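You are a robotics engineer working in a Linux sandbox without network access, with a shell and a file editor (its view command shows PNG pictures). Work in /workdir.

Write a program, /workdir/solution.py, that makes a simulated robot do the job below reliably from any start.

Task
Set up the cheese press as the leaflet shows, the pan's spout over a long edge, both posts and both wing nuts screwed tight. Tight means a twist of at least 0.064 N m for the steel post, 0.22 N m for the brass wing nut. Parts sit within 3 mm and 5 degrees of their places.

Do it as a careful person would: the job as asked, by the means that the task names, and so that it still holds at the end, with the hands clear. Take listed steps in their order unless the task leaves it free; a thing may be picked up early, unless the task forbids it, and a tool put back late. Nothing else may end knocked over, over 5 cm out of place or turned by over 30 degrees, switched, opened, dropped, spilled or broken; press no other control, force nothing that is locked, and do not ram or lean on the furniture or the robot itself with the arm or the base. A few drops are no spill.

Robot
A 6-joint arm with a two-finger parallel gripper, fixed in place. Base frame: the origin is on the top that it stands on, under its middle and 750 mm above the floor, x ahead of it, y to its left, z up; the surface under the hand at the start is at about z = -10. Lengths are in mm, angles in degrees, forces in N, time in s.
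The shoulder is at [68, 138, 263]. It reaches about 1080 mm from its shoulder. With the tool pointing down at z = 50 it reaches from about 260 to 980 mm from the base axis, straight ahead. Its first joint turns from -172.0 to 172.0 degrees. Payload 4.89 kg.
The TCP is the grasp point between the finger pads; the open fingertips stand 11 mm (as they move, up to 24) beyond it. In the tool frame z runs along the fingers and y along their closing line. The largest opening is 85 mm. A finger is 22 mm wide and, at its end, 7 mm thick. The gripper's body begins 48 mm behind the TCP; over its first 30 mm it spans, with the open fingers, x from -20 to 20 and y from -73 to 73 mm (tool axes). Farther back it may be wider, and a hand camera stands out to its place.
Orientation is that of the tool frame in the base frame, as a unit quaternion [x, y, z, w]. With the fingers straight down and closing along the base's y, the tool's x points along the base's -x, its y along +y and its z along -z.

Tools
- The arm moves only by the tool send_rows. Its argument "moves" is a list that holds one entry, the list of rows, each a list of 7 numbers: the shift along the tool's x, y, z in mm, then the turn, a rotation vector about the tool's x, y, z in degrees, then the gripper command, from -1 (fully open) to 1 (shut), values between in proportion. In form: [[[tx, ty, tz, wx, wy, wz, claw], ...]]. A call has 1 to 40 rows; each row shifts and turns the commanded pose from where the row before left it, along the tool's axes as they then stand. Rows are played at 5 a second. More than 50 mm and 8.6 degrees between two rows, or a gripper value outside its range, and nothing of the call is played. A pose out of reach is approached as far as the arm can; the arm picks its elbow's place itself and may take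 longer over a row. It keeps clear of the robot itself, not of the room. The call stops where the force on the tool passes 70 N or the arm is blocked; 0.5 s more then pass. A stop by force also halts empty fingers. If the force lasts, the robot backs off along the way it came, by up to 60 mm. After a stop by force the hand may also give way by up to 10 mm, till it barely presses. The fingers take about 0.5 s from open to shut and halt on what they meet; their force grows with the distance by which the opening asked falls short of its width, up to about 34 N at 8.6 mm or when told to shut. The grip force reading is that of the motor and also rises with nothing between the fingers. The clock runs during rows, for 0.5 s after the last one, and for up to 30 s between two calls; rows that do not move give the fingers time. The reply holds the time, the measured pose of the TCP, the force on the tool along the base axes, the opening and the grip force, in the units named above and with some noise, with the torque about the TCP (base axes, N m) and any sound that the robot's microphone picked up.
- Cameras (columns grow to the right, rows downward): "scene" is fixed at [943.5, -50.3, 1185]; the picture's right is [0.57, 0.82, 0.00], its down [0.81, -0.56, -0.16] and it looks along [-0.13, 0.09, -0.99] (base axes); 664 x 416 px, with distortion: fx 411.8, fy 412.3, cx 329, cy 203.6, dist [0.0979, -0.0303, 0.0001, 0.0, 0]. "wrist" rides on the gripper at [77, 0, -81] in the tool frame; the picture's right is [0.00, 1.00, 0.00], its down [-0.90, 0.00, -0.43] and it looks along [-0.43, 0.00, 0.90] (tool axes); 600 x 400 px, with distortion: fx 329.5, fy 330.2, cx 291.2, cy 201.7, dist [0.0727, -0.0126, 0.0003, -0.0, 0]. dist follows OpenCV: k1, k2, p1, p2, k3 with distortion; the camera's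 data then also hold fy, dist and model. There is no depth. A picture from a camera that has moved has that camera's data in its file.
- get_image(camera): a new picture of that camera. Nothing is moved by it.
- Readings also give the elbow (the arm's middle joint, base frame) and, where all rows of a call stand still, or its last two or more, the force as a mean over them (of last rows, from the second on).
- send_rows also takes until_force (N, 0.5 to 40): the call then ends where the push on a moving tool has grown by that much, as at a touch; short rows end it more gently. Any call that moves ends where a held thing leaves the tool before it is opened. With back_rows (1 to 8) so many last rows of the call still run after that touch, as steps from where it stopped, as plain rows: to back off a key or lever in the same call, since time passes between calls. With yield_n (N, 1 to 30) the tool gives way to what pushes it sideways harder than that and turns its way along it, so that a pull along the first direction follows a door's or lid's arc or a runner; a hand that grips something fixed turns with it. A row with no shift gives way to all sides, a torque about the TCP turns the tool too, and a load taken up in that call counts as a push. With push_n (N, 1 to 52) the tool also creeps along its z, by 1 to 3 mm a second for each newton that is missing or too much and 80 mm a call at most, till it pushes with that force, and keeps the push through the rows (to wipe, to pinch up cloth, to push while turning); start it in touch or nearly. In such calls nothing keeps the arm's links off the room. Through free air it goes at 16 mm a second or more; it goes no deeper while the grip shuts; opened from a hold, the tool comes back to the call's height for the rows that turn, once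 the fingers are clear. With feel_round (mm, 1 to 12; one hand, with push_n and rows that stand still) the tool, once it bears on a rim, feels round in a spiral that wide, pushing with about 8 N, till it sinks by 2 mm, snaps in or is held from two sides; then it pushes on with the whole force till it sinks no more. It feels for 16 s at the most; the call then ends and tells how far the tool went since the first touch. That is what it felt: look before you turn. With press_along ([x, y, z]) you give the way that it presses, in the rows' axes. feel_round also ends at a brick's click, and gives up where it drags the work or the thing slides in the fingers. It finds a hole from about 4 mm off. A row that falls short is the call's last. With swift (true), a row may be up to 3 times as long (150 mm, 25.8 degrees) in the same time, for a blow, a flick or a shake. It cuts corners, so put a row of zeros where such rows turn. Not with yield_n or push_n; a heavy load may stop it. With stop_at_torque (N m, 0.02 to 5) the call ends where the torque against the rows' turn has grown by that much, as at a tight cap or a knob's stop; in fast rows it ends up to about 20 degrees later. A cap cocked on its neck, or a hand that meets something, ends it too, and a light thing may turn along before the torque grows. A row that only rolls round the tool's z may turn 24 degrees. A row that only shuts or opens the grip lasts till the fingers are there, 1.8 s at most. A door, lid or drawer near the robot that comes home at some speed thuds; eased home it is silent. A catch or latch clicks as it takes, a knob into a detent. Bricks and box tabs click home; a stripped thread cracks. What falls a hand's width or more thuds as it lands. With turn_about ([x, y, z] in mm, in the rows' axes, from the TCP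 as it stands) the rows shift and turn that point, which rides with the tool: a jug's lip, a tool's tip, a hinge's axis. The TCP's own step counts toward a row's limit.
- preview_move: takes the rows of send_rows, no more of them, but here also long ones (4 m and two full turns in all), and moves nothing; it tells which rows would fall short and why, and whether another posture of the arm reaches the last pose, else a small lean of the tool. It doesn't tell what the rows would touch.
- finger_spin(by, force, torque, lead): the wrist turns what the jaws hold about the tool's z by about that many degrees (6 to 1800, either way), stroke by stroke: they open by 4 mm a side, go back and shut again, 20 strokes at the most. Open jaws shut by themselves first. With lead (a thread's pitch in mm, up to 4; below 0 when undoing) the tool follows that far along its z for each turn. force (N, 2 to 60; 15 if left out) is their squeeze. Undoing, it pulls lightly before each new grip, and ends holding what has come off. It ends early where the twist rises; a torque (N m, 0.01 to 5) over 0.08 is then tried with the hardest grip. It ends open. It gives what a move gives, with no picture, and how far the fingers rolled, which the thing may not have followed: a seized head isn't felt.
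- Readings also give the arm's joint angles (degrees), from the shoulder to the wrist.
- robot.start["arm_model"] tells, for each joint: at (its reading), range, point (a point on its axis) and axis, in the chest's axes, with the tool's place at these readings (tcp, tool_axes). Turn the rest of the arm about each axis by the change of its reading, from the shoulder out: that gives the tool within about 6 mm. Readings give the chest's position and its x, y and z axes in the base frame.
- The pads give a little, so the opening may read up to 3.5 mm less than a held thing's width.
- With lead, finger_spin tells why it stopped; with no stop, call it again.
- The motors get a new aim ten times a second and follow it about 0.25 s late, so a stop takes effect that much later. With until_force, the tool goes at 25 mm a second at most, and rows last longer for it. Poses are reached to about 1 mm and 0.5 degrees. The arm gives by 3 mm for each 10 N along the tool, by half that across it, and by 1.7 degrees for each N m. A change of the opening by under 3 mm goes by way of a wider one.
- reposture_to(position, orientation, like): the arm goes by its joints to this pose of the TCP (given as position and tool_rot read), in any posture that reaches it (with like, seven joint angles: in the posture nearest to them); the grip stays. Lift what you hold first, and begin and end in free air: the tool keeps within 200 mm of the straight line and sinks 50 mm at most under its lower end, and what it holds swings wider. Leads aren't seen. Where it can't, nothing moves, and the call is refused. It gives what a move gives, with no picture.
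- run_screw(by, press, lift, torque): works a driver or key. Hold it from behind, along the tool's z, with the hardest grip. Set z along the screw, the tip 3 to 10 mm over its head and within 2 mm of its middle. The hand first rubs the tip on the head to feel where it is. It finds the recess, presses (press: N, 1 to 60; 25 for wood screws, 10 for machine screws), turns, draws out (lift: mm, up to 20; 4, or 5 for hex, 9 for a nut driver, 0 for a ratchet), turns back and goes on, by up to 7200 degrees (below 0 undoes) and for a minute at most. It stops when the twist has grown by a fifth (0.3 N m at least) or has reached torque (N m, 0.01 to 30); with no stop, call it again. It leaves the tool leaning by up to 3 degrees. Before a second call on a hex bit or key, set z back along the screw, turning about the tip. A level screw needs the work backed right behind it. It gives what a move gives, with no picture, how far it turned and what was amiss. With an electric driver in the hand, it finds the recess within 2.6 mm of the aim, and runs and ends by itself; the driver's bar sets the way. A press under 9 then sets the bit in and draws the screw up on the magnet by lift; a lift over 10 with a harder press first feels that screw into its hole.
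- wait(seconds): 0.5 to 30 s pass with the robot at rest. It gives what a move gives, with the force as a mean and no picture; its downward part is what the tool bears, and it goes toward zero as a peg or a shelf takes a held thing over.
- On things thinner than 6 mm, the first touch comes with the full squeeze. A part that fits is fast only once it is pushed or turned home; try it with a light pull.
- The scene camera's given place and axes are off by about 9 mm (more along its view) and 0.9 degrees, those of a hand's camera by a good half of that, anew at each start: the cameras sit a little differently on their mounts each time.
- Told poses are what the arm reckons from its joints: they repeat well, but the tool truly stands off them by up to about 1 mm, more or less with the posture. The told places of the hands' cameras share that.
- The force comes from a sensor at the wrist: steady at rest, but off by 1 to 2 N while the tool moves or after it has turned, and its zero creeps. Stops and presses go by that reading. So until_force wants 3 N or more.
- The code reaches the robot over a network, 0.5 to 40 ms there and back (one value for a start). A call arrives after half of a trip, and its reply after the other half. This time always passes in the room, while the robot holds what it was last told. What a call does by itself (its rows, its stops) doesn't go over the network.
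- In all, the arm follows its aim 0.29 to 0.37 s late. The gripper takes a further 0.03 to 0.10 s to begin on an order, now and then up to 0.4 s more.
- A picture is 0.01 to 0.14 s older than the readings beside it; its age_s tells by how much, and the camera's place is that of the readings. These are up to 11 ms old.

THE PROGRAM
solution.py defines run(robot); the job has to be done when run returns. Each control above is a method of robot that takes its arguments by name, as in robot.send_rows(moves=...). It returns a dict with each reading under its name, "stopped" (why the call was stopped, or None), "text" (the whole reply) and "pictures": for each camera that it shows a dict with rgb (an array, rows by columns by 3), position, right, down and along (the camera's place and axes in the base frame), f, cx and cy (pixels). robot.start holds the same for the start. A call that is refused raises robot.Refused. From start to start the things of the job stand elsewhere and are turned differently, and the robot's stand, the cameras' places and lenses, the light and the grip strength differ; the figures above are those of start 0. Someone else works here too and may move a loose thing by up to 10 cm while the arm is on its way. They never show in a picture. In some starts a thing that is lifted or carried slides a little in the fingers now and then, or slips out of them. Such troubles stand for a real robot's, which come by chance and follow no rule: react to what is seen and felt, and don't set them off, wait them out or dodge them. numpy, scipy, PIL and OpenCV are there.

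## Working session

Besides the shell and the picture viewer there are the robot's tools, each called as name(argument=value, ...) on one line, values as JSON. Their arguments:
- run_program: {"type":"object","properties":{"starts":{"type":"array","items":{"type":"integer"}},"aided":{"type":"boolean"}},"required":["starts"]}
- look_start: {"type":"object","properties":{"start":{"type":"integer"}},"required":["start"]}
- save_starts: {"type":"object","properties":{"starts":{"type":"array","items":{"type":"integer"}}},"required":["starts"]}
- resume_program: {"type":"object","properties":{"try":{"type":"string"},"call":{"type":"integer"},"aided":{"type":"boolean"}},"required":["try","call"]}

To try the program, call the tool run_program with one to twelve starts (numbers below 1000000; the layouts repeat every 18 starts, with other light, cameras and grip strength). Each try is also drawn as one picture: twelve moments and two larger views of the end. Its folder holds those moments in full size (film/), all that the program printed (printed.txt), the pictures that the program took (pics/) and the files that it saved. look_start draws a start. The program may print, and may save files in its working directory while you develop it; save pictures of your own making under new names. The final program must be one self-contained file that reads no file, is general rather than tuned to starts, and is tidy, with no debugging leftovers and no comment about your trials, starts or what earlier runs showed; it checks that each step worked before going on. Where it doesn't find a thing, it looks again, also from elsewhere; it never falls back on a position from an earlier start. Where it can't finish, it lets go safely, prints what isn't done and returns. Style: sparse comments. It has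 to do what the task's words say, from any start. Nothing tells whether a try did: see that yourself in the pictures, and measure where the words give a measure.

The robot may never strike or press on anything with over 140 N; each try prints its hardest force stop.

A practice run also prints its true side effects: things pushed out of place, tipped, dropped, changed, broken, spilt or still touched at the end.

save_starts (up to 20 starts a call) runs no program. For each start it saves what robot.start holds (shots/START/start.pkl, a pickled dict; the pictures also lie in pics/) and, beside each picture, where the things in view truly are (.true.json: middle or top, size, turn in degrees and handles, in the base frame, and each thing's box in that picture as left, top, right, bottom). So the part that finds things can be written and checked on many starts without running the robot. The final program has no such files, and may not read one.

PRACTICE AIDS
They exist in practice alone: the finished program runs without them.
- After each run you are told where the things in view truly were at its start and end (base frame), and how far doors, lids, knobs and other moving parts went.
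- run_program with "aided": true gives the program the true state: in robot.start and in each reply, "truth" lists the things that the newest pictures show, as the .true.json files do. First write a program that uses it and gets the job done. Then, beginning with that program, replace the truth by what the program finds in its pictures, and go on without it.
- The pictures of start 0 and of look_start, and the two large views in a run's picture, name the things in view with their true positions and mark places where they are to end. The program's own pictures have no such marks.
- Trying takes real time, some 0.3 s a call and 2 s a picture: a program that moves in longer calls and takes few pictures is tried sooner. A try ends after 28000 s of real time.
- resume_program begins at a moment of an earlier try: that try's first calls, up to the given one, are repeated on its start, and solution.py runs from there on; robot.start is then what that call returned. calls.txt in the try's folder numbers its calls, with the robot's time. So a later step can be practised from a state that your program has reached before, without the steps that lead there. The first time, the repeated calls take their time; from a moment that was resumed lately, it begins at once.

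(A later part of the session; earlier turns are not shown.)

```bash
cd /workdir && cat src/e_bench.py
```

```text
# ---------------------------------------------------------------- where things are

# In the leaflet's order. period: of its looks about z; rests: heights over the table at which it may
# stand; clear: the least score of a sighting; seat, mouth: its underside over the bed when in place
# and where it can first catch; grip: the spot between the pads; low: the fingers' lowest point.
Part = namedtuple('Part', 'sides period rests clear seat mouth grip low width gape')
PARTS = {
    'post': Part((-1, 1), 0, (8, 0), 0.42, 5, 13, (0, 0, 168), 151, 9.5, 30),
    'pan': Part((0,), 360, (8, 0), 0.40, 0, 8, (0, 63.2, 14), 6.5, 4.5, 20),
    'mold': Part((0,), 0, (8, 0), 0.48, 4, 10, (0, 48.5, 63), 52, 4.2, 20),
    'follower': Part((0,), 0, (8, 0), 0.48, 46, 74, (0, 0, 25), 13, 25.8, 44),
    'pusher': Part((0,), 0, (8, 0), 0.50, 56, 80, (0, 0, 35), 22, 47.6, 66),
    'bar': Part((0,), 180, (16, 8, 0), 0.62, 101, 185, (-18, 0, 9), 1.5, 36, 50),
    'spring': Part((-1, 1), 0, (8, 0), 0.44, 117, 185, (0, 0, 19), 7, 20.2, 36),
    'yoke': Part((0,), 180, (16, 8, 0), 0.52, 149, 185, (-18, 0, 6), -4, 30, 46),
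    'washer': Part((-1, 1), 0, (15, 8, 0), 0.56, 161, 185, (0, 0, 2.5), -4.5, 25.8, 42),
    'nut': Part((-1, 1), 180, (8, 0), 0.48, 174.5, 185, (0, 0, 7), 1.5, 18.7, 36),
}
SEARCH_ORDER = 'pan', 'mold', 'follower', 'pusher', 'bar', 'yoke', 'washer', 'nut', 'post', 'spring'
BARS = 'bar', 'yoke'
# The tilts at which a part that has fallen may come to rest, other than upright.
FALLEN = {'post': (94,), 'pan': (25,), 'mold': (14, 90), 'follower': (20,), 'pusher': (20, 90), 'spring': (90,),
          'washer': (25,), 'nut': (90, 130)}
GAZE = unit(np.array([0, -0.1, 1]))


class Thing:
    def __init__(self, kind, pose):
        self.kind, self.pose, self.shape, self.part = kind, pose, SHAPES[kind], PARTS.get(kind)
        self.fitted = False

    @property
    def middle(self):
        return apply(self.pose, self.shape.middle)

    def overlaps(self, other):
        def inside(a, b):
            local = apply(inverse(b.pose), a.middle)
            if b.part and not b.part.period:
                return norm(local[:2]) < b.shape.bounds.high[0] + 6 and -6 < local[2] < b.shape.height + 6
            return b.shape.bounds.distance(local) < 7
        return inside(self, other) or inside(other, self)


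class Bench:
    """Keeps track of the things on the table and moves the hand among them."""

    def __init__(self, robot):
        self.arm = Arm(robot)
        self.kinematics = self.arm.kinematics
        self.things, self.bed, self.leaflet = [], None, None
        self.table, self.unexplored = 0.0, 270.0
        self.load, self.held = None, None

    def loose(self, kind):
        return [thing for thing in self.things if thing.kind == kind and not thing.fitted]

    def missing(self):
        return [kind for kind in SEARCH_ORDER if sum(t.kind == kind for t in self.things) < len(PARTS[kind].sides)]

    def cloud(self, *left_out):
        skins = [apply(t.pose, t.shape.skin) for t in self.things if t is not self.load and t not in left_out]
        return np.vstack([np.zeros((0, 3))] + skins)

    def neighbours(self, thing):
        return [(t.shape, t.pose) for t in self.things
                if t is not thing and t.part and norm(t.middle - thing.middle) < t.shape.radius + thing.shape.radius + 40]

    def go(self, goal, needed=True):
        boxes = PALM + finger_boxes(self.arm.opening)
        if self.load:
            bounds = self.load.shape.bounds
            boxes = boxes + [Box(*zip(bounds.low - [3, 3, 14], bounds.high + 3), self.held)]
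        way = self.arm.route(goal, boxes, self.cloud(), self.table + BOARD)
        if way:
            self.arm.follow(way, 26 if self.load else 42, hold=1)
        elif needed:
            raise Trouble('there is no free way for the arm')
        return bool(way)

    def look(self, target, distance, yaws=None, pitch=15):
        """A picture of the target from the free pose that comes nearest to what is asked."""
        now, options = self.kinematics.unwound(self.arm.tool)[5], []
        for yaw, tip, scale in product(range(0, 360, 15), range(-35, 46, 10), (1, 1.2, 1.5, 0.85)):
            tool = downward(yaw, tip)
            tool = nudged(tool, target - apply(tool @ MOUNT, GAZE * distance * scale))
            posture = self.kinematics.posture(tool)
            if posture and posture.bend > 22 and tool[2, 3] > self.table + self.unexplored + 30:
                askew = min(abs(wrap(yaw - wanted)) for wanted in yaws) if yaws else 0
                winding = abs(posture.azimuth - posture.roll - now)
                options.append((askew / 2 + abs(tip - pitch) + winding / 15 + 70 * abs(scale - 1), tool))
        cloud, boxes = self.cloud(), PALM + finger_boxes(self.arm.opening)
        free = (tool for _, tool in sorted(options, key=lambda option: option[0])
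                if self.kinematics.clearance(tool, boxes, cloud, self.table) > 22)
        for tool in islice(free, 8):
            if self.go(tool, needed=False):
                return self.arm.wrist_view()
        raise Trouble('there is no place to look from')

    def views_of(self, targets, distance):
        for target in targets:
            with suppress(Trouble):
                yield self.look(target, distance), target

    def candidates(self, view, kind, centre, span, levels, yaws=None):
        shape, period = SHAPES[kind], PARTS[kind].period
        if yaws is None or not period:
            yaws = np.arange(0, period or 1, np.clip(400 / shape.radius, 3, 15))
        stances = [[shift(z=level) @ turn(Z * yaw) for yaw in yaws] for level in levels]
        return [pose for same in stances for pose in search(view, shape, same, centre, span, 3 if span < 50 else 16)]

    def scan(self, view, centre, span, thorough=False):
        """Adds the missing parts that the picture shows."""
        for kind in self.missing():
            part, shape = PARTS[kind], SHAPES[kind]
            levels = [self.table + rest for rest in (part.rests if thorough else part.rests[:1])]
            sightings = [fit([view], shape, pose, spread=(5, 5, 0, 0, 0, 5 * bool(part.period)))
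                         for pose in self.candidates(view, kind, centre, span, levels)]
            for sighting in sorted(sightings, key=lambda s: -s.score):
                thing = Thing(kind, sighting.pose)
                if (sighting.score > part.clear + 0.04 and sighting.seen > (0.55 if kind == 'pan' else 0.75) and kind in self.missing()
                        and not any(thing.overlaps(other) for other in self.things)
                        and (kind != 'pan' or self.aim_spout(thing, [view]))):
                    self.things.append(thing)

    def leads(self, kind, view, centre, span):
        """Poses, at any height and tilt, in which the picture may show the part."""
        shape, period = SHAPES[kind], PARTS[kind].period
        step = 90 if kind == 'pan' else np.clip(270 / shape.radius, 2.5, 15)
        count = 3 if span < 60 else 6 if shape.radius > 40 else 24
        for tip in (0, *FALLEN.get(kind, ())):
            yaws = np.arange(0, 360, step if tip > 45 else 30) if tip else np.arange(0, period or 1, step)
            tipped = turn(X * tip) @ shift(*-shape.middle)
            rise = self.table - apply(tipped, shape.skin)[:, 2].min()
            for level in np.arange(8, 40 if tip > 45 or kind == 'post' else 100, np.clip(1300 / shape.radius, 18, 50)):
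                yield from search(view, shape, [shift(z=level + rise) @ turn(Z * yaw) @ tipped for yaw in yaws], centre, span, count)

    def resolve(self, kind, pose, views, others):
        """The fit with all six degrees free."""
        spread = 3, 3, 3, 4, 4, 4 * bool(PARTS[kind].period)
        return fit(views, SHAPES[kind], pose, others, spread, (6, 5, 4, 3, 3, 2, 2), pose @ shift(*SHAPES[kind].middle))

    def polish(self, kind, best, views):
        """Jolts a sighting out of fits that are only nearly right."""
        shape, others = SHAPES[kind], self.neighbours(Thing(kind, best.pose))
        middle = shift(*shape.middle)
        jolts = [shift(*axis * way) for axis in (X, Y, Z) for way in (-7, 7)]
        jolts += [turn(axis * angle) for axis in (X, Y) for angle in (-12, -5, 5, 12)]
        for _ in range(4):
            starts = [best.pose @ middle @ jolt @ inverse(middle) for jolt in jolts]
            if kind == 'pan':
                starts.append(best_of(judge(views, SPOUT, best.pose @ turn(Z * spin), others) for spin in range(360)).pose)
            found = best_of(self.resolve(kind, start, views, others) for start in starts)
            if found.score < best.score + 0.01:
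                break
            best = found
        return best

    def locate(self, kind, views, centre, span):
        """Sightings of a part that may lie anyhow, best first."""
        def sound(sightings):
            return [s for s in sorted(sightings, key=lambda s: -s.score) if s.seen > 0.4 and self.has_room(Thing(kind, s.pose))]
        shape, found = SHAPES[kind], []
        for view, other in (views[:2], views[1::-1]):
            for pose in self.leads(kind, view, centre, span):
                ray = view.eye - apply(pose, shape.middle)
                pose = best_of(judge([other], shape, nudged(pose, ray * up / ray[2])) for up in range(-24, 29, 4)).pose
                found.append(judge(views, shape, pose, self.neighbours(Thing(kind, pose))))
        return sound(self.resolve(kind, s.pose, views, self.neighbours(Thing(kind, s.pose))) for s in sound(found)[:20])

    def has_room(self, thing):
        """Whether the part could be there: over the table and not inside something known."""
        skin = apply(thing.pose, thing.shape.skin)
        core = skin + unit(thing.middle - skin) * 1.5
        sunk = sum(other.shape.holds(other.pose, core) for other in self.things if other is not thing)
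        return skin[:, 2].min() > self.table - 4 and np.mean(sunk > 0) < 0.2

    def aim_spout(self, pan, views):
        bearing = spout_bearing(views, pan.pose)
        if bearing is not None and abs(bearing) > 10:
            pan.pose = best_of(fit(views, pan.shape, pan.pose @ turn(Z * (bearing + extra)), spread=(2, 2, 0, 0, 0, 3))
                               for extra in (-6, -3, 0, 3, 6)).pose
        return bearing is not None

    def hunt(self, targets, distance, thorough=False):
        for view, target in self.views_of(targets, distance):
            self.scan(view, target, 0.6 * distance, thorough)
            if not self.missing():
                return

    def pinpoint(self, thing, views):
        """Sharpens a loose part's pose from close pictures; forgets the part if they don't show it."""
        part, others = thing.part, self.neighbours(thing)
        levels = sorted((self.table + rest for rest in part.rests), key=lambda z: abs(z - thing.pose[2, 3]))
        yaws = heading(thing.pose) + np.array([-1, 0, 1]) * 400 / thing.shape.radius
        starts = self.candidates(views[-1], thing.kind, thing.middle, 16, levels if views[1:] else levels[:1], yaws)
        found = [fit(views, thing.shape, pose, others, (5, 5, 0, 0, 0, 5 * bool(part.period)), (7, 5, 4, 3, 3, 2, 2))
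                 for pose in starts + [nudged(thing.pose, Z * (levels[0] - thing.pose[2, 3]))]]
        best = max(found, key=lambda s: s.score + 0.03 * np.isclose(s.pose[2, 3], levels[0]))
        alone = [fit([view], thing.shape, best.pose, others, (1, 1, 1, 0, 0, 0)) for view in views]
        if min((s.score for s in alone if s.seen > 0.4), default=0) < part.clear - 0.1:
            self.things.remove(thing)
            raise Trouble('it is not where it was')
        thing.pose = best.pose if part.period else shift(*best.pose[:3, 3]) @ turn(Z * heading(thing.pose))
        if thing.kind == 'pan' and self.aim_spout(thing, views) and not np.allclose(thing.pose, best.pose):
            raise Trouble('its spout points another way')

    def slabs(self, view, kind, yaws, centre, span):
        """Sightings of the bed or the leaflet, best first."""
        shape = SHAPES[kind]
        poses = search(view, shape, [shift(z=self.table) @ turn(Z * yaw) for yaw in yaws], centre, span, 12)
        found = [fit([view], shape, pose, (), (15, 15, 12, 0, 0, 5), (8, 6, 5, 4, 3, 2, 2)) for pose in poses]
        found = [s._replace(score=s.score * (1 + paleness(view, shape, s.pose)) / 2) for s in found if s.seen > 0.55]
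        return sorted(found, key=lambda s: -s.score)

    def find_bed(self):
        def guesses():
            for _ in range(2):
                for sighting in self.slabs(self.arm.scene_view(), 'bed', range(0, 180, 3), 600 * X, 560)[:2]:
                    yield sighting.pose[:3, 3]
            for reach, angle in product((700, 450), (0, 30, -30, 60, -60)):
                yield reach * np.array([cos(angle), sin(angle), 0])
        for view, target in self.views_of(guesses(), 450):
            for sighting in self.slabs(view, 'bed', range(0, 180, 3), target, 220)[:1]:
                if sighting.score > 0.5:
                    facing = sighting.pose[:3, 1] @ sighting.pose[:3, 3] > 0
                    return sighting.pose @ turn(Z * 180 * facing), view
        raise Trouble('the bed was not found')

    def find_leaflet(self):
        """Looks for the leaflet's stand on the robot's side of the bed, where the arm could meet it."""
        yaws = heading(self.bed.pose) + np.arange(-75, 76, 3)
        for along in (0, 220, -220):
            with suppress(Trouble):
                target = apply(self.bed.pose, [along, 320, 130])
                views = [self.look(target, 520, [heading(self.bed.pose) + 90], 10)]
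                for sighting in self.slabs(views[0], 'leaflet', yaws, target, 300)[:1]:
                    if sighting.score > 0.42:
                        ray = apply(sighting.pose, SHAPES['leaflet'].middle) - views[0].eye
                        pose = nudged(sighting.pose, ray * (self.table - sighting.pose[2, 3]) / ray[2])
                        self.leaflet = Thing('leaflet', pose)
                        self.things.append(self.leaflet)
                        return

    def measure_bed(self):
        """Finds the bed and, from pictures of it, the table's height and the hand camera's mount."""
        for _ in range(3):
            pose, view = self.find_bed()
            self.bed, self.table = Thing('bed', pose), pose[2, 3]
            if not self.leaflet:
                self.find_leaflet()
            across = heading(pose) - 90
            views = [view] + [self.look(self.bed.middle, 400, [across + yaw]) for yaw in (110, 0, -110)]
            calibrate_roughly(views)
            pose = calibrate(views, fit(views, self.bed.shape, pose, spread=(9, 9, 9, 0, 0, 3)).pose)
            if judge(views, self.bed.shape, pose).score > 0.45:
                self.bed.pose, self.table = pose, pose[2, 3]
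                self.things.append(self.bed)
                return
        raise Trouble('the bed could not be measured')

    def survey(self, thorough=False):
        spots = [(320, -30), (-330, -30), (400, 40), (-430, -30), (250, 80), (-250, 80), (0, 130), (0, -150),
                 (600, 0), (-650, 0), (400, 280), (-400, 280)]
        self.hunt([apply(self.bed.pose, [x, y, 30]) for x, y in spots], 420, thorough)

    def track_bed(self, views):
        """Follows the bed, and all that is on it, if it has been moved; tells whether it has."""
        bed, others = self.bed, self.neighbours(self.bed)
        best = fit(views, bed.shape, bed.pose, others, (1, 1, 0, 0, 0, 0.5))
        if best.seen < 0.12:
            for thing in self.things:
                if thing.fitted and fit(views, thing.shape, thing.pose, self.neighbours(thing), [1] * 6).score > 0.35:
                    return False
            raise Trouble('the press is not in view')
        if best.score < 0.45:
            stances = [shift(z=self.table) @ turn(Z * (heading(bed.pose) + yaw)) for yaw in range(-45, 46, 3)]
            found = [fit(views, bed.shape, pose, others, (5, 5, 0, 0, 0, 3))
                     for pose in search(views[-1], bed.shape, stances, bed.middle, 130, 8)]
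            best = best_of([best] + [s for s in found if s.score > best.score + 0.15 and s.seen > 0.2])
        if best.score < 0.25:
            raise Trouble('the bed is not where it was')
        corners = bed.shape.bounds.corners
        if norm(apply(best.pose, corners) - apply(bed.pose, corners)).max() < 1.3:
            return False
        self.move_press(best.pose)
        return True

    def move_press(self, pose):
        change = pose @ inverse(self.bed.pose)
        for thing in self.things:
            if thing.fitted or thing is self.bed:
                thing.pose = change @ thing.pose

    def track_load(self, view, trust):
        """Measures how the held part sits between the fingers, where it can slide and tip."""
        kind, shape, tool = self.load.kind, self.load.shape, view.carrier
        pivot = tool @ shift(*apply(self.held, self.load.part.grip))
        local = inverse(pivot) @ tool @ self.held

        def tried(slide, tip, spread, reaches):
            pose = fit([view], shape, nudged(pivot, -Z * slide) @ turn(Y * tip) @ local, (), spread, reaches, pivot).pose
            seen = judge([view], shape, pose, (), 0.2 if kind == 'post' else 1)
            return seen._replace(score=seen.score - min(0.1, 0.015 * norm(rotation_between(tool @ self.held, pose))))
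        best = tried(0, 0, (0.2, 0.3, 0.2, 0.3, 0.1, 0.2), (4, 3, 2, 2))
        tips = range(-24, 25, 4) if kind in BARS else (0, -2, 2, -5, 5) if kind == 'post' else (0, -7, 7, -14, 14)
        slid = best_of(tried(slide, tip, (0.3, 0.3, 1, 0.3, 0.6 if tip else 0.1, 0.2), (8, 6, 4, 3, 2, 2))
                       for slide, tip in product(np.arange(-3, min(shape.height, 36), 2.5), tips))
        if slid.score > best.score + trust:
            best = slid
        self.load.pose, self.held = best.pose, inverse(tool) @ best.pose
```

```bash
cd /workdir && cat src/f_job.py
```

```text
# ---------------------------------------------------------------- the job

Grip = namedtuple('Grip', 'cost hold')
HOVER, NUT_SEAT, NUT_PITCH, POST_PITCH, WING_PLAY = 55.0, 165.5, 1.5, 1.25, 30.0
POST_TWIST, NUT_TWIST, POST_THREAD = 0.12, 0.31, 1490.0
PECKS = [(0.0, 0.0)] + [(r * cos(a), r * sin(a)) for r, step in ((1.4, 60), (2.7, 30)) for a in range(0, 360, step)]


class Job(Bench):
    def __init__(self, robot):
        super().__init__(robot)
        self.fitted = {}
        self.studs = {side: np.array([side * POST_SPAN, 0.0]) for side in (-1, 1)}
        self.rib_heading = self.origin = self.leaflet_home = None
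        self.tight = False

    # -- planning

    def seat(self, kind, side):
        left, right = self.studs[-1], self.studs[1]
        if side:
            spot = shift(*self.studs[side])
        elif kind in ('bar', 'yoke'):
            spot = shift(*(left + right) / 2) @ turn(Z * atan(*(right - left)[::-1]))
        elif kind in ('mold', 'follower', 'pusher'):
            below = self.fitted[list(PARTS)[list(PARTS).index(kind) - 1], 0]
            spot = shift(*0.7 * apply(inverse(self.bed.pose), below.middle)[:2])
        else:
            spot = np.eye(4)
        return self.bed.pose @ spot @ shift(z=BED_TOP + PARTS[kind].seat)

    def strain(self, tools, cloud, gape=None):
        """How awkward the poses are for the arm; infinite if it cannot take them freely."""
        gap = 30.0
        for tool in tools:
            gap = min(gap, self.kinematics.clearance(tool, PALM, cloud, self.table + BOARD))
            if gape and gap > 8:
                gap = min(gap, self.kinematics.clearance(tool, finger_boxes(gape), cloud, self.table) + 6)
            if gap <= (8 if gape else 5):
                return np.inf
        postures = [self.kinematics.posture(tool) for tool in tools]
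        return max(0, (24 if gape else 12) - gap) + max(0, 32 - min(p.bend for p in postures)) / 2 + abs(postures[0].roll) / 60

    def best_spin(self, kind, side, held, cloud):
        """The turn about its axis in which a held part goes in most easily, and the strain of that."""
        part, options = PARTS[kind], []
        for spin in (0, 180) if kind in ('pan', 'bar', 'yoke') else range(0, 360, 30):
            tool = self.seat(kind, side) @ turn(Z * spin) @ inverse(held)
            strain = self.strain([tool, nudged(tool, Z * (part.mouth - part.seat + 25))], cloud)
            options.append((strain + 4 * abs(tool[:3, 0] @ self.bed.pose[:3, 0]), spin))
        return min(options)

    def grips(self, thing, cloud):
        """The best way to take the part for each lean of the hand, as tool poses in the part's frame."""
        part, found = thing.part, []
        raised = thing.pose[2, 3] - self.table > BOARD + 4
        low = part.low if raised else max(part.low, 1.0)
        spins = (0, -14, 14, -63, 63, -117, 117) if thing.kind == 'pan' else range(0, 360, part.period or 15)
        if thing.kind == 'washer' and raised:
            spins = [self.rib_heading - heading(thing.pose) + a + b for a in (0, 180) for b in (-22, -11, 0, 11, 22)]
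        for pitch in range(-42, 43, 7):
            drop, slope = part.grip[2] - low, abs(sin(pitch))
            inset = min(11, 0.5 * drop / (slope + 1e-9))
            contact = np.array([-np.sign(pitch) * (11 - inset), 0, fingertip(part.width) - (drop - inset * slope) / cos(pitch)])
            options = []
            for spin, flip in product(spins, (0, 180) if part.grip[1] else (0,)):
                hold = turn(Z * spin) @ shift(*part.grip) @ downward(flip, pitch) @ shift(*-contact)
                tool = thing.pose @ hold
                strain = self.strain([tool, tool @ shift(z=-HOVER), nudged(tool, Z * 30)], cloud, part.gape)
                options.append(Grip(strain + abs(pitch) / 3 + 3 * bool(pitch), hold))
            found.append(min(options, key=lambda grip: grip.cost))
        return [grip for grip in found if grip.cost < np.inf]

    def choose(self, kind, side):
        options = []
        for thing in self.loose(kind):
            cloud = self.cloud(thing)
            options += [(grip.cost + self.best_spin(kind, side, inverse(grip.hold), cloud)[0], thing, grip.hold)
                        for grip in self.grips(thing, cloud)]
        cost, thing, hold = min(options, key=lambda option: option[0], default=(np.inf, None, None))
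        if cost == np.inf:
            raise Trouble('there is no way to grip it')
        return thing, hold

    # -- the leaflet's stand

    def free_place_for_leaflet(self):
        """The nearest place at which the stand leaves the arm room to reach every part."""
        def beads(links):
            return np.array([[*(p + t * (q - p)), r] for p, q, r in links for t in np.linspace(0, 1, 14)])
        choices = [[self.kinematics.posture(t.pose @ grip.hold) for grip in grips if grip.cost < min(g.cost for g in grips) + 8]
                   for t in self.things if t.part for grips in [self.grips(t, self.cloud(t, self.leaflet))] if grips]
        lookouts = [self.kinematics.posture(shift(*apply(self.bed.pose, [x, 0, 340])) @ downward(0)) for x in (-380, 380)]
        azimuths = [posture.azimuth for posture in [postures[0] for postures in choices] + lookouts if posture]
        reaches = [[beads(posture.links) for posture in postures] for postures in choices]
        reaches += [[beads([self.kinematics.shoulder(a) for a in np.arange(min(azimuths) - 10, max(azimuths) + 5, 3)])]]
        options = []
        for x, y, yaw in product(range(-40, 41, 10), range(-40, 41, 10), range(-24, 25, 4)):
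            if np.hypot(x, y) < 43:
                pose = nudged(self.leaflet.pose, [x, y, 0], Z * yaw)
                card, back = self.leaflet.shape.solids[0], inverse(pose)
                gap = min(max((card.distance(apply(back, b[:, :3])) - b[:, 3]).min() for b in ways) for ways in reaches)
                bother = np.hypot(x, y) / 10 + abs(yaw) / 5 + 15 * any((x, y, yaw))
                options.append((max(0, 30 - gap) + bother, pose))
        return min(options, key=lambda option: option[0])[1]

    def move_leaflet(self, goal):
        arm, leaflet = self.arm, self.leaflet
        arm.grip(85)
        views = [self.look(apply(leaflet.pose, [0, 0, 150]), 480, [heading(leaflet.pose) + yaw], 10) for yaw in (30, 90)]
        found = self.slabs(views[-1], 'leaflet', heading(leaflet.pose) + np.arange(-30, 31, 3), leaflet.middle, 120)
        best = best_of(fit(views, leaflet.shape, nudged(pose, Z * (self.table - pose[2, 3])), spread=(9, 9, 0, 0, 0, 3))
                       for pose in [leaflet.pose] + [s.pose for s in found[:3]])
        if best.score < 0.45:
            raise Trouble('the leaflet is not where it was')
        leaflet.pose = best.pose
        holds = [CARD @ shift(y=306 + fingertip(3) - 30) @ turn(X * 90) @ turn(Z * flip) for flip in (0, 180)]
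        hold = min(holds, key=lambda h: self.strain([leaflet.pose @ h, goal @ h], self.cloud(leaflet)))
        arm.grip(50)
        self.go(leaflet.pose @ hold @ shift(z=-HOVER))
        try:
            if arm.probe(leaflet.pose @ hold, 6, 5):
                raise Trouble('the fingers met the leaflet')
            if not arm.take(3):
                raise Trouble('the fingers missed the leaflet')
            arm.follow([nudged(arm.tool, Z * 9), nudged(goal @ hold, Z * 9)], 5, 2.5)
            leaflet.pose = goal
            arm.probe(goal @ hold, 5)
        finally:
            arm.grip(50)
            arm.follow([arm.tool @ shift(z=-HOVER)], 15)

    def make_room(self):
        goal = self.free_place_for_leaflet()
        if not np.allclose(goal, self.leaflet.pose):
            home = self.leaflet.pose
            with suppress(Trouble):
                self.retry('moving the leaflet aside', lambda: self.move_leaflet(goal), 2)
                self.leaflet_home = home

    # -- taking and fitting a part

    def pick(self, kind, side):
        arm, part = self.arm, PARTS[kind]
        thing, hold = self.choose(kind, side)
        self.origin = thing.pose
        arm.grip(part.gape)
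        yaw = self.kinematics.unwound(thing.pose @ hold)[5]
        views = [self.look(thing.middle, 170 + 1.3 * thing.shape.radius, [yaw - 90, yaw + 90], -5)]
        self.pinpoint(thing, views)
        self.go(thing.pose @ hold @ shift(z=-HOVER))
        self.pinpoint(thing, views + [arm.wrist_view()])
        self.origin, tool = thing.pose, thing.pose @ hold
        if arm.probe(tool @ shift(z=-6), 7, 5) or (arm.probe(tool, 7, 3) and apart(arm.tool, tool) > 2):
            raise Trouble('the fingers met something')
        off = shift(*(inverse(arm.tool) @ tool)[:3, 3] * [1, 0, 1]) @ turn(Y * rotation_between(arm.tool, tool))
        if not arm.take(part.width):
            raise Trouble('the fingers did not close on it')
        self.load, self.held = thing, off @ inverse(hold)
        arm.follow([nudged(arm.tool, Z * 30)], 8)

    def height_over(self, seat):
        return (self.arm.tool @ self.held - seat)[2, 3]

    def lower(self, seat, height, force, step):
        """Shifts the load toward a height over its seat; tells whether it met something."""
        tool = self.arm.tool
        return self.arm.probe(nudged(tool, (seat - tool @ self.held)[:3, 3] + Z * height), force, step)

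    def enter(self, seat):
        """From over its mouth, brings the load down to the seat; tells whether it got there."""
        part = self.load.part
        depth = part.mouth - part.seat
        # A push on one end would tip the bars, so springs and washers are let go just short of them.
        end = max(1.0, 1.5 - part.low) if self.load.kind in ('spring', 'washer') else -7.0
        for gap in (7, 4.5, 2):
            if self.height_over(seat) > depth + gap + 1 and self.lower(seat, depth + gap, 4, 2):
                return False
        met = self.lower(seat, max(end, depth - 6), 3, 1)
        for force in (4, 6, 9):
            left = self.height_over(seat)
            if left > depth - 3 or left < (2 if met else end + 1):
                break
            if left > 16 and not self.lower(seat, max(end, 0) + 5, force, 4):
                left = 5
            met = self.lower(seat, end, force, 1)
        return self.height_over(seat) < min(max(end, 0) + 4, depth - 3)

    def place(self, side):
        arm, kind, part = self.arm, self.load.kind, self.load.part
        depth = part.mouth - part.seat
        spin = turn(Z * self.best_spin(kind, side, self.held, self.cloud())[1])

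        def over(gap):
            return nudged(self.seat(kind, side) @ spin @ inverse(self.held), Z * (depth + gap))

        def sight(trust):
            view = arm.wrist_view()
            self.track_load(view, trust)
            return self.track_bed([view])
        for _ in range(3):
            self.go(over(30))
            if not sight(0.06):
                break
        for count in (1, 7, 19, 19):
            arm.probe(over(10), 5, 5)
            heights = []
            for x, y in PECKS[:count]:
                seat = self.seat(kind, side) @ shift(x, y)
                if self.enter(seat):
                    return
                heights.append(self.height_over(seat))
                arm.follow([nudged(arm.tool, Z * (max(depth - heights[-1], 0) + 4))], 5)
            if min(heights) > depth + 2:
                self.held = inverse(arm.tool) @ nudged(arm.tool @ self.held, Z * (depth - min(heights)))
            arm.follow([over(18)], 6, hold=1)
            sight(0.01)
        raise Trouble('it would not go in')

    def release(self):
        thing = self.load
        thing.pose, self.load = upright(self.arm.tool @ self.held), None
        self.arm.grip(thing.part.width + 10)
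        return thing

    def withdraw(self):
        """Straight up, until the fingers are above what stands between them."""
        tool = self.arm.tool
        near = [p[2] for p in self.cloud() if abs(p[0] - tool[0, 3]) < 40 and abs(p[1] - tool[1, 3]) < 40]
        rise = max(near, default=self.table + 30) + 50 - tool[2, 3]
        if rise > 1:
            self.arm.follow([self.arm.raised(tool, tool[2, 3] + rise, 0)], 15)

    def inspect(self, thing, side):
        """Checks in pictures from two sides that the part sits in its place."""
        kind, across = thing.kind, heading(self.bed.pose) - 90
        self.arm.grip(85)
        views = [self.look(thing.middle, 190 + 1.2 * thing.shape.radius, [across + yaw], -5) for yaw in (-40, 40)]
        self.track_bed(views)
        seat = self.seat(kind, side) @ shift(z=-5 * (kind == 'post'))
        start = shift(*seat[:3, 3]) @ turn(Z * heading(thing.pose))
        seen = fit(views, thing.shape, start, self.neighbours(thing), (2, 2, 2, 0, 0, 3 * bool(thing.part.period)))
        askew = abs(wrap(heading(seen.pose) - heading(seat), 180)) if kind in ('pan', 'bar', 'yoke') else 0
        if seen.score < 0.6 * thing.part.clear or apart(seen.pose, seat, 2) > 2.8 or askew > 4:
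            thing.pose = seen.pose
            raise Trouble('it does not sit in its place')
        thing.pose = nudged(seen.pose, Z * (seat[2, 3] - seen.pose[2, 3]))
        if kind == 'post':
            self.studs[side] = apply(inverse(self.bed.pose), thing.middle)[:2]

    def install(self, kind, side):
        if not self.loose(kind):
            self.arm.grip(85)
            self.hunt([self.origin[:3, 3] + step for step in (0 * X, 60 * X, -60 * X)], 380, thorough=True)
        if not self.loose(kind):
            self.survey(thorough=True)
        if not self.loose(kind):
            raise Trouble('it was not found')
        self.pick(kind, side)
        self.place(side)
        thing = self.release()
        if kind == 'post':
            self.screw_post(thing, side)
        self.withdraw()
        self.inspect(thing, side)
        thing.fitted, self.fitted[kind, side] = True, thing

    # -- screwing

    def wrench_foot(self, post):
        """Twists the post by its thick foot, on which the fingers slip less; tells whether it is tight."""
        arm, cloud = self.arm, self.cloud()
        tools = [shift(*post.pose[:3, 3] + Z * 21) @ downward(yaw, -38) @ shift(z=12 - fingertip(20)) for yaw in range(0, 360, 15)]
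        tool = min(tools, key=lambda t: self.strain([t, nudged(t, 0 * Z, Z * -36), nudged(t, Z * 200)], cloud, 40))
        arm.grip(40)
        self.withdraw()
        self.go(nudged(tool, Z * 200))
        if arm.probe(tool, 7, 5):
            raise Trouble('the fingers met something')
        arm.settle(tool)
        return arm.holds_twist(POST_TWIST, post.pose[:3, 3])

    def screw_post(self, post, side):
        arm, angle = self.arm, POST_THREAD
        for _ in range(3):
            post.pose = self.seat('post', side) @ shift(z=-post.part.seat)
            axis = apply(post.pose, Z * (post.part.low + 3 + fingertip(post.part.width)))
            tool = shift(*axis) @ downward(self.kinematics.unwound(arm.tool)[5])
            if apart(arm.tool, tool) > 50:
                self.withdraw()
                self.go(nudged(tool, Z * HOVER))
            arm.follow([tool], 5, 3)
            arm.settle(tool)
            while angle > 5:
                arm.roll(-angle - 50, 23)
                if not arm.take(post.part.width):
                    raise Trouble('the fingers did not close on it')
                angle -= arm.roll(angle, 20, POST_PITCH)
                arm.grip(22)
            if self.wrench_foot(post):
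                return
            angle = 600
        raise Trouble('it did not screw tight')

    def screw_nut(self, side, angle=None):
        """Turns a wing nut on by the angle, or else until it is tight."""
        arm, nut = self.arm, self.fitted['nut', side]

        def on_hub(flip):
            axis = self.seat('nut', side)[:2, 3]
            return shift(*axis, nut.pose[2, 3] + 2.5 + fingertip(nut.part.width)) @ downward(heading(nut.pose) + flip)

        def wound_back():
            return min((on_hub(0), on_hub(180)), key=lambda tool: abs(self.kinematics.posture(tool).roll + 75))
        arm.grip(58)
        self.go(nudged(wound_back(), Z * 45))
        self.track_bed([arm.wrist_view()])
        self.go(nudged(wound_back(), Z * 40))
        if arm.probe(wound_back(), 7, 5):
            raise Trouble('the fingers met something')
        arm.settle(wound_back())
        done = False
        while not done:
            arm.roll(self.kinematics.posture(wound_back()).roll - self.kinematics.posture(arm.tool).roll, 23)
            if apart(arm.tool, wound_back()) > 1.3:
                arm.settle(wound_back())
            height = nut.pose[2, 3] - self.table - BED_TOP - NUT_SEAT
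            idle = arm.idle_twist() if angle is None else 0.0
            # With a light squeeze the wings can spread the fingers, which softens the stop.
            arm.grip(nut.part.width - 2.5)
            if abs(arm.opening - nut.part.width) > 1.4:
                raise Trouble('the fingers did not close on the nut')
            if height < -4:
                raise Trouble('the nut does not come tight')
            if angle is None:
                turned, done = arm.turn_until(NUT_TWIST, idle, 180, NUT_PITCH)
            else:
                turned = arm.roll(min(angle, 180), 22.5 if height > 2.5 else 8, NUT_PITCH, stop_at_torque=0.2)
                angle -= turned
                done = angle < 10 or bool(arm.reply['stopped'])
            if done and (angle is None or arm.reply['stopped']):
                turned -= WING_PLAY
            nut.pose = nudged(nut.pose, -Z * NUT_PITCH * turned / 360, -Z * turned)
            arm.grip(58)
        self.withdraw()

    def tighten_nuts(self):
        """Both nuts are run down before either is tightened, so that the bars stay level."""
        for side in (-1, 1):
            height = self.fitted['nut', side].pose[2, 3] - self.table - BED_TOP - NUT_SEAT
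            if height > 0.6:
                self.screw_nut(side, (height - 0.3) / NUT_PITCH * 360)
        for side in (1, -1, 1):
            self.screw_nut(side)
        self.tight = True

    # -- the whole

    def put_back(self):
        """Sets the load down where it came from; a post, which came off a peg, goes on the bed."""
        arm = self.arm
        spot = self.bed.pose @ shift(z=BED_TOP) if self.load.kind == 'post' else self.origin
        if norm(arm.tool[:2, 3] - self.bed.pose[:2, 3]) < 140:
            clear = self.table + BED_TOP + self.load.part.mouth + 30 - (arm.tool @ self.held)[2, 3]
            arm.follow([nudged(arm.tool, Z * max(clear, 0))], 8)
        self.go(nudged(shift(*spot[:3, 3]) @ turn(Z * heading(self.origin)) @ inverse(self.held), Z * 35))
        self.lower(spot, -10, 4, 2)
        self.release()

    def let_go(self):
        """Leaves the hand empty and clear of things."""
        if self.load and self.arm.held_width:
            with suppress(Dropped):
                self.put_back()
        if self.load:
            self.things.remove(self.load)
            self.load = None
        self.arm.grip(min(85, max(self.arm.width, self.arm.opening + 10)))
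        self.withdraw()

    def retry(self, name, step, tries):
        for _ in range(tries):
            try:
                return step()
            except Trouble as trouble:
                print(f'{name}: {trouble}')
                self.let_go()
                if 'press' in str(trouble) or 'bed' in str(trouble):
                    self.track_bed([self.look(self.bed.middle, 450)])
        raise Trouble(f'{name} failed')

    def assemble(self):
        self.arm.follow([self.arm.raised(self.arm.tool, max(self.arm.tool[2, 3], 340), 0)], hold=1)
        calibrate_roughly([self.arm.wrist_view()])
        self.measure_bed()
        self.survey()
        self.rib_heading = heading([*self.loose('bar'), *self.loose('yoke'), self.bed][0].pose)
        if self.leaflet:
            self.make_room()
        if self.missing():
            self.survey()
        if self.missing():
            self.survey(thorough=True)
        if self.missing():
            raise Trouble('not found: ' + ', '.join(self.missing()))
        self.unexplored = 30.0
        for kind, part in PARTS.items():
            for side in part.sides:
                self.retry(f'fitting the {kind}', lambda: self.install(kind, side), 6)
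        self.retry('tightening the nuts', self.tighten_nuts, 3)
        if self.leaflet_home is not None:
            self.retry('putting the leaflet back', lambda: self.move_leaflet(self.leaflet_home), 2)
        self.arm.grip(85)
        self.look(self.bed.middle, 480)

    def undone(self):
        parts = [kind for kind, part in PARTS.items() for side in part.sides if (kind, side) not in self.fitted]
        return parts + ['tightening the nuts'] * (not self.tight)


def run(robot):
    job = Job(robot)
    try:
        job.assemble()
    except (Trouble, robot.Refused) as trouble:
        print(f'Stopped: {trouble}')
        with suppress(Trouble, robot.Refused):
            job.let_go()
    print('Not done: ' + ', '.join(job.undone()) if job.undone() else 'The press is set up and tight.')
```

```bash
cd /workdir && sed -n 275,318p src/a_shapes.py; cat build.sh; cat dev/log.py dev/full.py dev/dropper.py; cat ed.py
```

```text
def bar_shape(width, height):
    holes = [Tube(5.8, z, z, at=(x, 0)) for x in (-POST_SPAN, POST_SPAN) for z in (0, height)]
    return Shape(1.6, Box((-115, 115), (-width / 2, width / 2), (0, height)), *holes)


def fingertip(opening):
    """How far the fingertips stand beyond the TCP."""
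    return np.sqrt(57.15 ** 2 - (opening / 2 - 6) ** 2) - 33.15


@lru_cache
def finger_boxes(opening):
    half, tip = opening / 2, fingertip(opening)
    spans = [(11, 0, 7, 38, 0), (11, 5, 18, 72, 5), (14, 10, 36, 72, 38), (18, 25, max(50, 73 - half), 90, 52)]
    return [Box((-x, x), (side * (half + a), side * min(half + b, 75)), (tip - c, tip - d))
            for x, a, b, c, d in spans for side in (-1, 1)]


PALM = [Box((-20, 20), (-55, 55), (-78, -48)), Box((-40, 40), (-55, 55), (-150, -78)),
        Box((40, 102), (-24, 24), (-125, -70))]
FINGERS = Shape(0.5, *[Wire(*np.array(ends) * [1, side, 1]) for side in (-1, 1) for ends in (
    [(11, 44.2, -25), (11, 44.2, 6)], [(11, 49.35, -25), (11, 49.35, 0)], [(-11, 42.75, -20), (-11, 42.75, 6)],
    [(-7, 42.6, 10.4), (7, 42.6, 10.4)], [(11, 44.6, -26.85), (11, 48.6, -26.85)], [(10.2, 43.6, 8.3), (10.2, 48, 8.3)])])
WING = np.array([(8.5, 2), (19, 5), (22.5, 17.5), (20.7, 21.7), (13, 21.7), (8.5, 12)])
CARD = shift(0, -96.5, 0) @ turn(X * 60)
SPOUT = Shape(1.5, *[Box((s * 8.5, s * 11), (-88, -64), (1, 13)) for s in (-1, 1)])
SHAPES = {
    'bed': Shape(5, Box((-125, 125), (-75, 75), (0, BED_TOP - 1.5)),
                 *[Tube(4, BED_TOP, 38, at=(x, 0)) for x in (-POST_SPAN, POST_SPAN)],
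                 *[Tube(2.5, BED_TOP, 33, at=at) for at in product((-34.5, 34.5), (-60, 60))]),
    'post': Shape(2.5, Tube(10, 0, 35), Tube(4.8, 35, 184), Circle(4.9, 139), Circle(4.2, 185)),
    'pan': Shape(5, Tube(65, 0, 20, bore=61.3), Tube(60.5, 0, 4),
                 *[Tube(2.2, 4, 10, at=at) for at in product((-38, 38), (-38, 38))], *SPOUT.solids),
    'mold': Shape(5, Tube(50, 0, 70, bore=47), Tube(47, 0, 42)),
    'follower': Shape(4, Tube(46, 0, 10), Tube(13, 10, 34)),
    'pusher': Shape(3, Tube(24, 0, 45)),
    'bar': bar_shape(36, 16),
    'spring': Shape(1.8, Tube(9.8, 0.5, 31, bore=6.8)),
    'yoke': bar_shape(30, 12),
    'washer': Shape(1.5, Tube(13, 0, 5, bore=5.35)),
    'nut': Shape(1.5, Tube(9.5, 0, 12, bore=5), *[Plate(WING * [s, 1], 4) for s in (-1, 1)]),
    'leaflet': Shape(10, Box((-210, 210), (0, 306), (-1.5, 1.5), CARD)),
}
#!/bin/bash
# usage: build.sh [dev tail]
cd /workdir; cat src/*.py > m.py; cp m.py solution.py; for f in "$@"; do cat dev/$f.py >> solution.py; done; python3 -c "import solution"


import pickle, time, os, json
np.set_printoptions(precision=1, suppress=True, linewidth=200)
NAMES = {'marble press bed': 'bed', 'drip pan': 'pan', 'cheese mold': 'mold', 'follower disc': 'follower', 'pusher block': 'pusher',
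         'maple press bar': 'bar', 'coil spring': 'spring', 'walnut yoke': 'yoke', 'brass washer': 'washer', 'steel post': 'post',
         'brass wing nut': 'nut', 'cheese press leaflet': 'leaflet'}
STD = {'text', 'truth', 'pictures', 'position', 'tool_rot', 'contact_force', 'torque', 'opening', 'finger_force', 'joint angles', 'elbow',
       'chest position', 'chest axes', 'time_s', "joints allow a turn about the tool's z of", 'mean force'}


class Logged:
    def __init__(self, robot):
        self.r, self.start, self.Refused, self.last = robot, robot.start, robot.Refused, robot.start
        self.n = 0
        self.f = open('log.txt', 'w')
        self.truth = robot.start.get('truth', [])
        self.job = None
        pickle.dump(robot.start, open('start.pkl', 'wb'))

    def say(self, *a):
        print(*a, file=self.f, flush=True)

    def __getattr__(self, name):
        def call(**kw):
            import sys
            out = getattr(self.r, name)(**kw)
            self.n += 1
            fr, st = sys._getframe(1), []
            while fr and fr.f_code.co_name != 'run':
                st.append(fr.f_code.co_name); fr = fr.f_back
            st = [s for s in st if s not in ('call', 'play', 'wrist_view', 'wrapped')][:3]
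            if name == 'get_image':
                self.truth = out.get('truth', [])
                o = dict(out, last={k: v for k, v in self.last.items() if k not in ('pictures', 'truth')}, stack=st)
                j = self.job
                if j:
                    o['state'] = j.dev_state()
                o['pictures'] = {c: dict(p, rgb=cv2.imencode('.png', p['rgb'])[1]) for c, p in out['pictures'].items()}
                pickle.dump(o, open(f'p{self.n:04d}.pkl', 'wb'))
                self.say(self.n, 'PIC', kw['camera'], '<'.join(st))
            else:
                self.last = out
                ex = ' '.join(f'{k[:40]}={str(v)[:70]}' for k, v in out.items() if k not in STD and v is not None and not k.startswith('stopped in'))
                self.say(self.n, out.get('time_s'), '<'.join(st), *[f'{k}={v}' for k, v in kw.items() if k != 'moves'],
                         str([out.get('position'), 'F', out.get('mean force', out.get('contact_force')), 'tz', out['torque'][2], 'o', out['opening'], 'j6', out['joint angles'][6]]).replace(', ', ' ').replace("'", '')[1:-1], ex)
            return out
        return call


def run(robot):
    import traceback
    robot = Logged(robot)
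    job = Job(robot)
    robot.job = job
    job.dev_state = lambda: dict(things=[(t.kind, t.pose.copy(), t.fitted) for t in job.things], mount=job.arm.camera.mount.copy(), table=job.table,
                                 held=job.held, load=job.load.kind if job.load else None)
    g = globals()
    t0 = time.process_time()

    def true_of(kind, pose):
        c = []
        for t in robot.truth:
            if NAMES.get(t['name']) == kind:
                P = shift(*t['centre'][:2], t['foot_top_z'][0]) @ turn(Z * t['yaw'])
                c.append((P @ shift(0, 11.5 * (kind == 'pan')), t['tilt']))
        if not c:
            return ''
        P, tl = min(c, key=lambda a: apart(a[0], pose))
        return f'ERR {pose[:3, 3] - P[:3, 3]} yaw {wrap(heading(pose) - heading(P), 180):.1f} tilt {tl}'

    last = {}

    def spy(name):
        f = g[name]
        def wrapped(*a, **k):
            r = f(*a, **k)
            last.setdefault(name, []).append(r)
            return r
        g[name] = wrapped
    spy('fit'); spy('judge'); spy('best_of')

    def hook(name, after):
        f = getattr(job, name)
        def wrapped(*a, **k):
            last.clear()
            before = dict(held=job.held, bed=job.bed.pose if job.bed else None, things=list(job.things))
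            r = None
            try:
                r = f(*a, **k)
                return r
            finally:
                try:
                    robot.say('  ##', name, after(r, before, *a), f'cpu {time.process_time() - t0:.0f}')
                except Exception as e:
                    robot.say('  ##', name, 'hook failed', repr(e))
        setattr(job, name, wrapped)
    sc = lambda s: f'{s.score:.2f}/{s.seen:.2f}'
    hook('pinpoint', lambda r, b, t, v: f"{t.kind} {sc(max(last['fit'], key=lambda s: s.score))} {t.pose[:3, 3]} {true_of(t.kind, t.pose)}")
    hook('lower', lambda r, b, seat, h, *a: f"{r} to {h} {(job.arm.tool @ job.held - seat)[:3, 3]} tilt {tilt(job.arm.tool @ job.held):.1f}")
    hook('scan', lambda r, b, *a: [f'{t.kind} {t.pose[:3, 3]} {true_of(t.kind, t.pose)[:24]}' for t in job.things if t not in b['things']])
    hook('slabs', lambda r, b, v, k, *a: f"{k} {[sc(s) for s in r[:3]]} {r[0].pose[:3, 3]} {heading(r[0].pose):.1f} {true_of(k, r[0].pose)}")
    hook('measure_bed', lambda r, b: f"{job.bed.pose[:3, 3]} {true_of('bed', job.bed.pose)} mount {(inverse(MOUNT) @ job.arm.camera.mount)[:3, 3]}")
    hook('track_bed', lambda r, b, v: f"{r} {sc(last['fit'][0])} d {(last['fit'][0].pose - b['bed'])[:2, 3]} {heading(last['fit'][0].pose) - heading(b['bed']):.2f} {true_of('bed', job.bed.pose)}")
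    hook('track_load', lambda r, b, v, tr: f"{job.load.kind} {sc(last['judge'][1])} slid {sc(last['best_of'][-1])} d {(job.held - b['held'])[:3, 3]} {rotation_between(inverse(job.held), inverse(b['held']))} {true_of(job.load.kind, job.load.pose)}")
    hook('inspect', lambda r, b, t, s: f"{t.kind} {sc(last['fit'][-1])} off {(last['fit'][-1].pose - job.bed.pose @ shift(s * 95, 0, 25 + t.part.seat))[:3, 3]} {true_of(t.kind, t.pose)}")
    hook('choose', lambda r, b, k, s: f"{k} {s} at {r[0].pose[:3, 3]} lean {lean(r[0].pose @ r[1]):.0f} {np.array(job.kinematics.posture(r[0].pose @ r[1])[:3])}")
    hook('enter', lambda r, b, seat: f"{r} {(job.arm.tool @ job.held - seat)[:3, 3]}")
    hook('free_place_for_leaflet', lambda r, b: f"{(r - job.leaflet.pose)[:2, 3]} {heading(r) - heading(job.leaflet.pose):.0f}")
    import builtins
    g['print'] = lambda *a, **k: builtins.print(*a, **k) if 'file' in k else (builtins.print(f'[{robot.n}]', *a), robot.say('  !!', *a))
    try:
        job.assemble()
    except (Trouble, robot.Refused) as trouble:
        print(f'Stopped: {trouble}')
    except Exception:
        print(traceback.format_exc()[-900:])
    print('Not done: ' + ', '.join(job.undone()) if job.undone() else 'done', f'cpu {time.process_time() - t0:.0f}')


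def _drop_carry(job, kind, side, rng):
    arm = job.arm
    left = [int(min(rng.exponential(14), 45)) + 3]
    orig = arm.play
    def play(poses, hold=0, **o):
        if job.load and arm.held_width and len(poses) >= left[0]:
            n = left[0]
            claws = [1.0] * n + [float(1 - 2 * (arm.opening + 3) / 85)] * 3
            ps = (poses + [poses[-1]] * 3)[:n + 3]
            rows = [[*map(float, (inverse(a) @ b)[:3, 3]), *map(float, rotation_between(a, b)), c] for a, b, c in zip([arm.tool, *ps], ps, claws)]
            for first in range(0, len(rows), 40):
                arm.call('send_rows', moves=[rows[first:first + 40]])
            arm.held_width = None
            job.dropped_at = poses[n - 1] @ job.held
            raise Dropped('dev')
        if job.load:
            left[0] -= len(poses)
        return orig(poses, hold, **o)
    arm.play = play
    try:
        job.pick(kind, side)
        part = PARTS[kind]
        seat = job.bed.pose @ shift(95 * side, 0, 25 + part.mouth + 30)
        job.go(seat @ turn(Z * (heading(arm.tool @ job.held) - heading(seat))) @ inverse(job.held))
        left[0] = 1
        arm.follow([nudged(arm.tool, -Z)])
    finally:
        arm.play = orig


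def _assemble(self):
    robot = self.arm.robot
    seed = int(os.getcwd().split('start')[-1])
    rng = np.random.default_rng(seed)
    self.arm.follow([self.arm.raised(self.arm.tool, max(self.arm.tool[2, 3], 340), 0)], hold=1)
    calibrate_roughly([self.arm.wrist_view()])
    self.measure_bed()
    self.survey()
    self.rib_heading = heading(self.loose('bar')[0].pose)
    if self.leaflet:
        self.make_room()
    if self.missing():
        self.survey()
    self.unexplored = 30.0
    self.best_spin = lambda *a: (0, 0)
    order = ['pan', 'mold', 'follower', 'pusher', 'bar', 'spring', 'spring', 'yoke', 'washer', 'washer', 'nut', 'nut']
    order = order + ['post'] * 2 if seed % 2 else ['post'] * 2 + order
    for i, kind in enumerate(order):
        try:
            _drop_carry(self, kind, PARTS[kind].sides[i % len(PARTS[kind].sides)], rng)
        except Dropped as e:
            at = self.dropped_at if str(e) == 'dev' else self.arm.tool @ self.held
            self.let_go()
            self.arm.grip(85)
            with suppress(Trouble):
                spot = np.array([*at[:2, 3], self.table + 10])
                self.look(spot, 400)
                n0 = robot.n
                known = [t.middle for t in self.things if t.kind == kind] + getattr(self, 'fallen_' + kind, [])
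                c = [t for t in robot.truth if NAMES.get(t['name']) == kind and all(norm(np.array(t['centre']) - k) > 6 for k in known)]
                if c:
                    t = min(c, key=lambda t: norm(np.array(t['centre']) - spot))
                    setattr(self, 'fallen_' + kind, [np.array(t['centre'])])
                    robot.say('  DROP', kind, str(e)[:3], n0, 'from', int(at[2, 3] - self.table), 'moved', int(norm((t['centre'] - spot)[:2])), 'tilt', t['tilt'],
                              'z', t['centre'][2] - round(self.table / 10) * 10, 'at', t['centre'], 'yaw', t['yaw'])
                    if 3 < t['tilt'] < 177 or kind == 'washer' or t['foot_top_z'][0] - self.table > 18:
                        self.unexplored = 100.0
                        for yaw in (-90, 0, 90):
                            self.look(np.array(t['centre']), 170 + 1.3 * SHAPES[kind].radius, [yaw], -5)
                        self.unexplored = 30.0
                else:
                    robot.say('  DROP', kind, str(e)[:3], n0, 'from', int(at[2, 3] - self.table), 'unseen')
        except Trouble as e:
            robot.say('  skip', kind, e)
            with suppress(Trouble):
                self.let_go()


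Job.assemble = _assemble
def sub(p,a,b):
    s=open(p).read(); assert s.count(a)==1,(p,a,s.count(a)); open(p,'w').write(s.replace(a,b))
def between(p,a,b,new):
    s=open(p).read(); i=s.index(a); j=s.index(b,i) if b else len(s); open(p,'w').write(s[:i]+new+s[j:])
A,B,C,D,E,F=['src/'+n+'.py' for n in 'a_shapes b_vision c_arm d_hand e_bench f_job'.split()]
```

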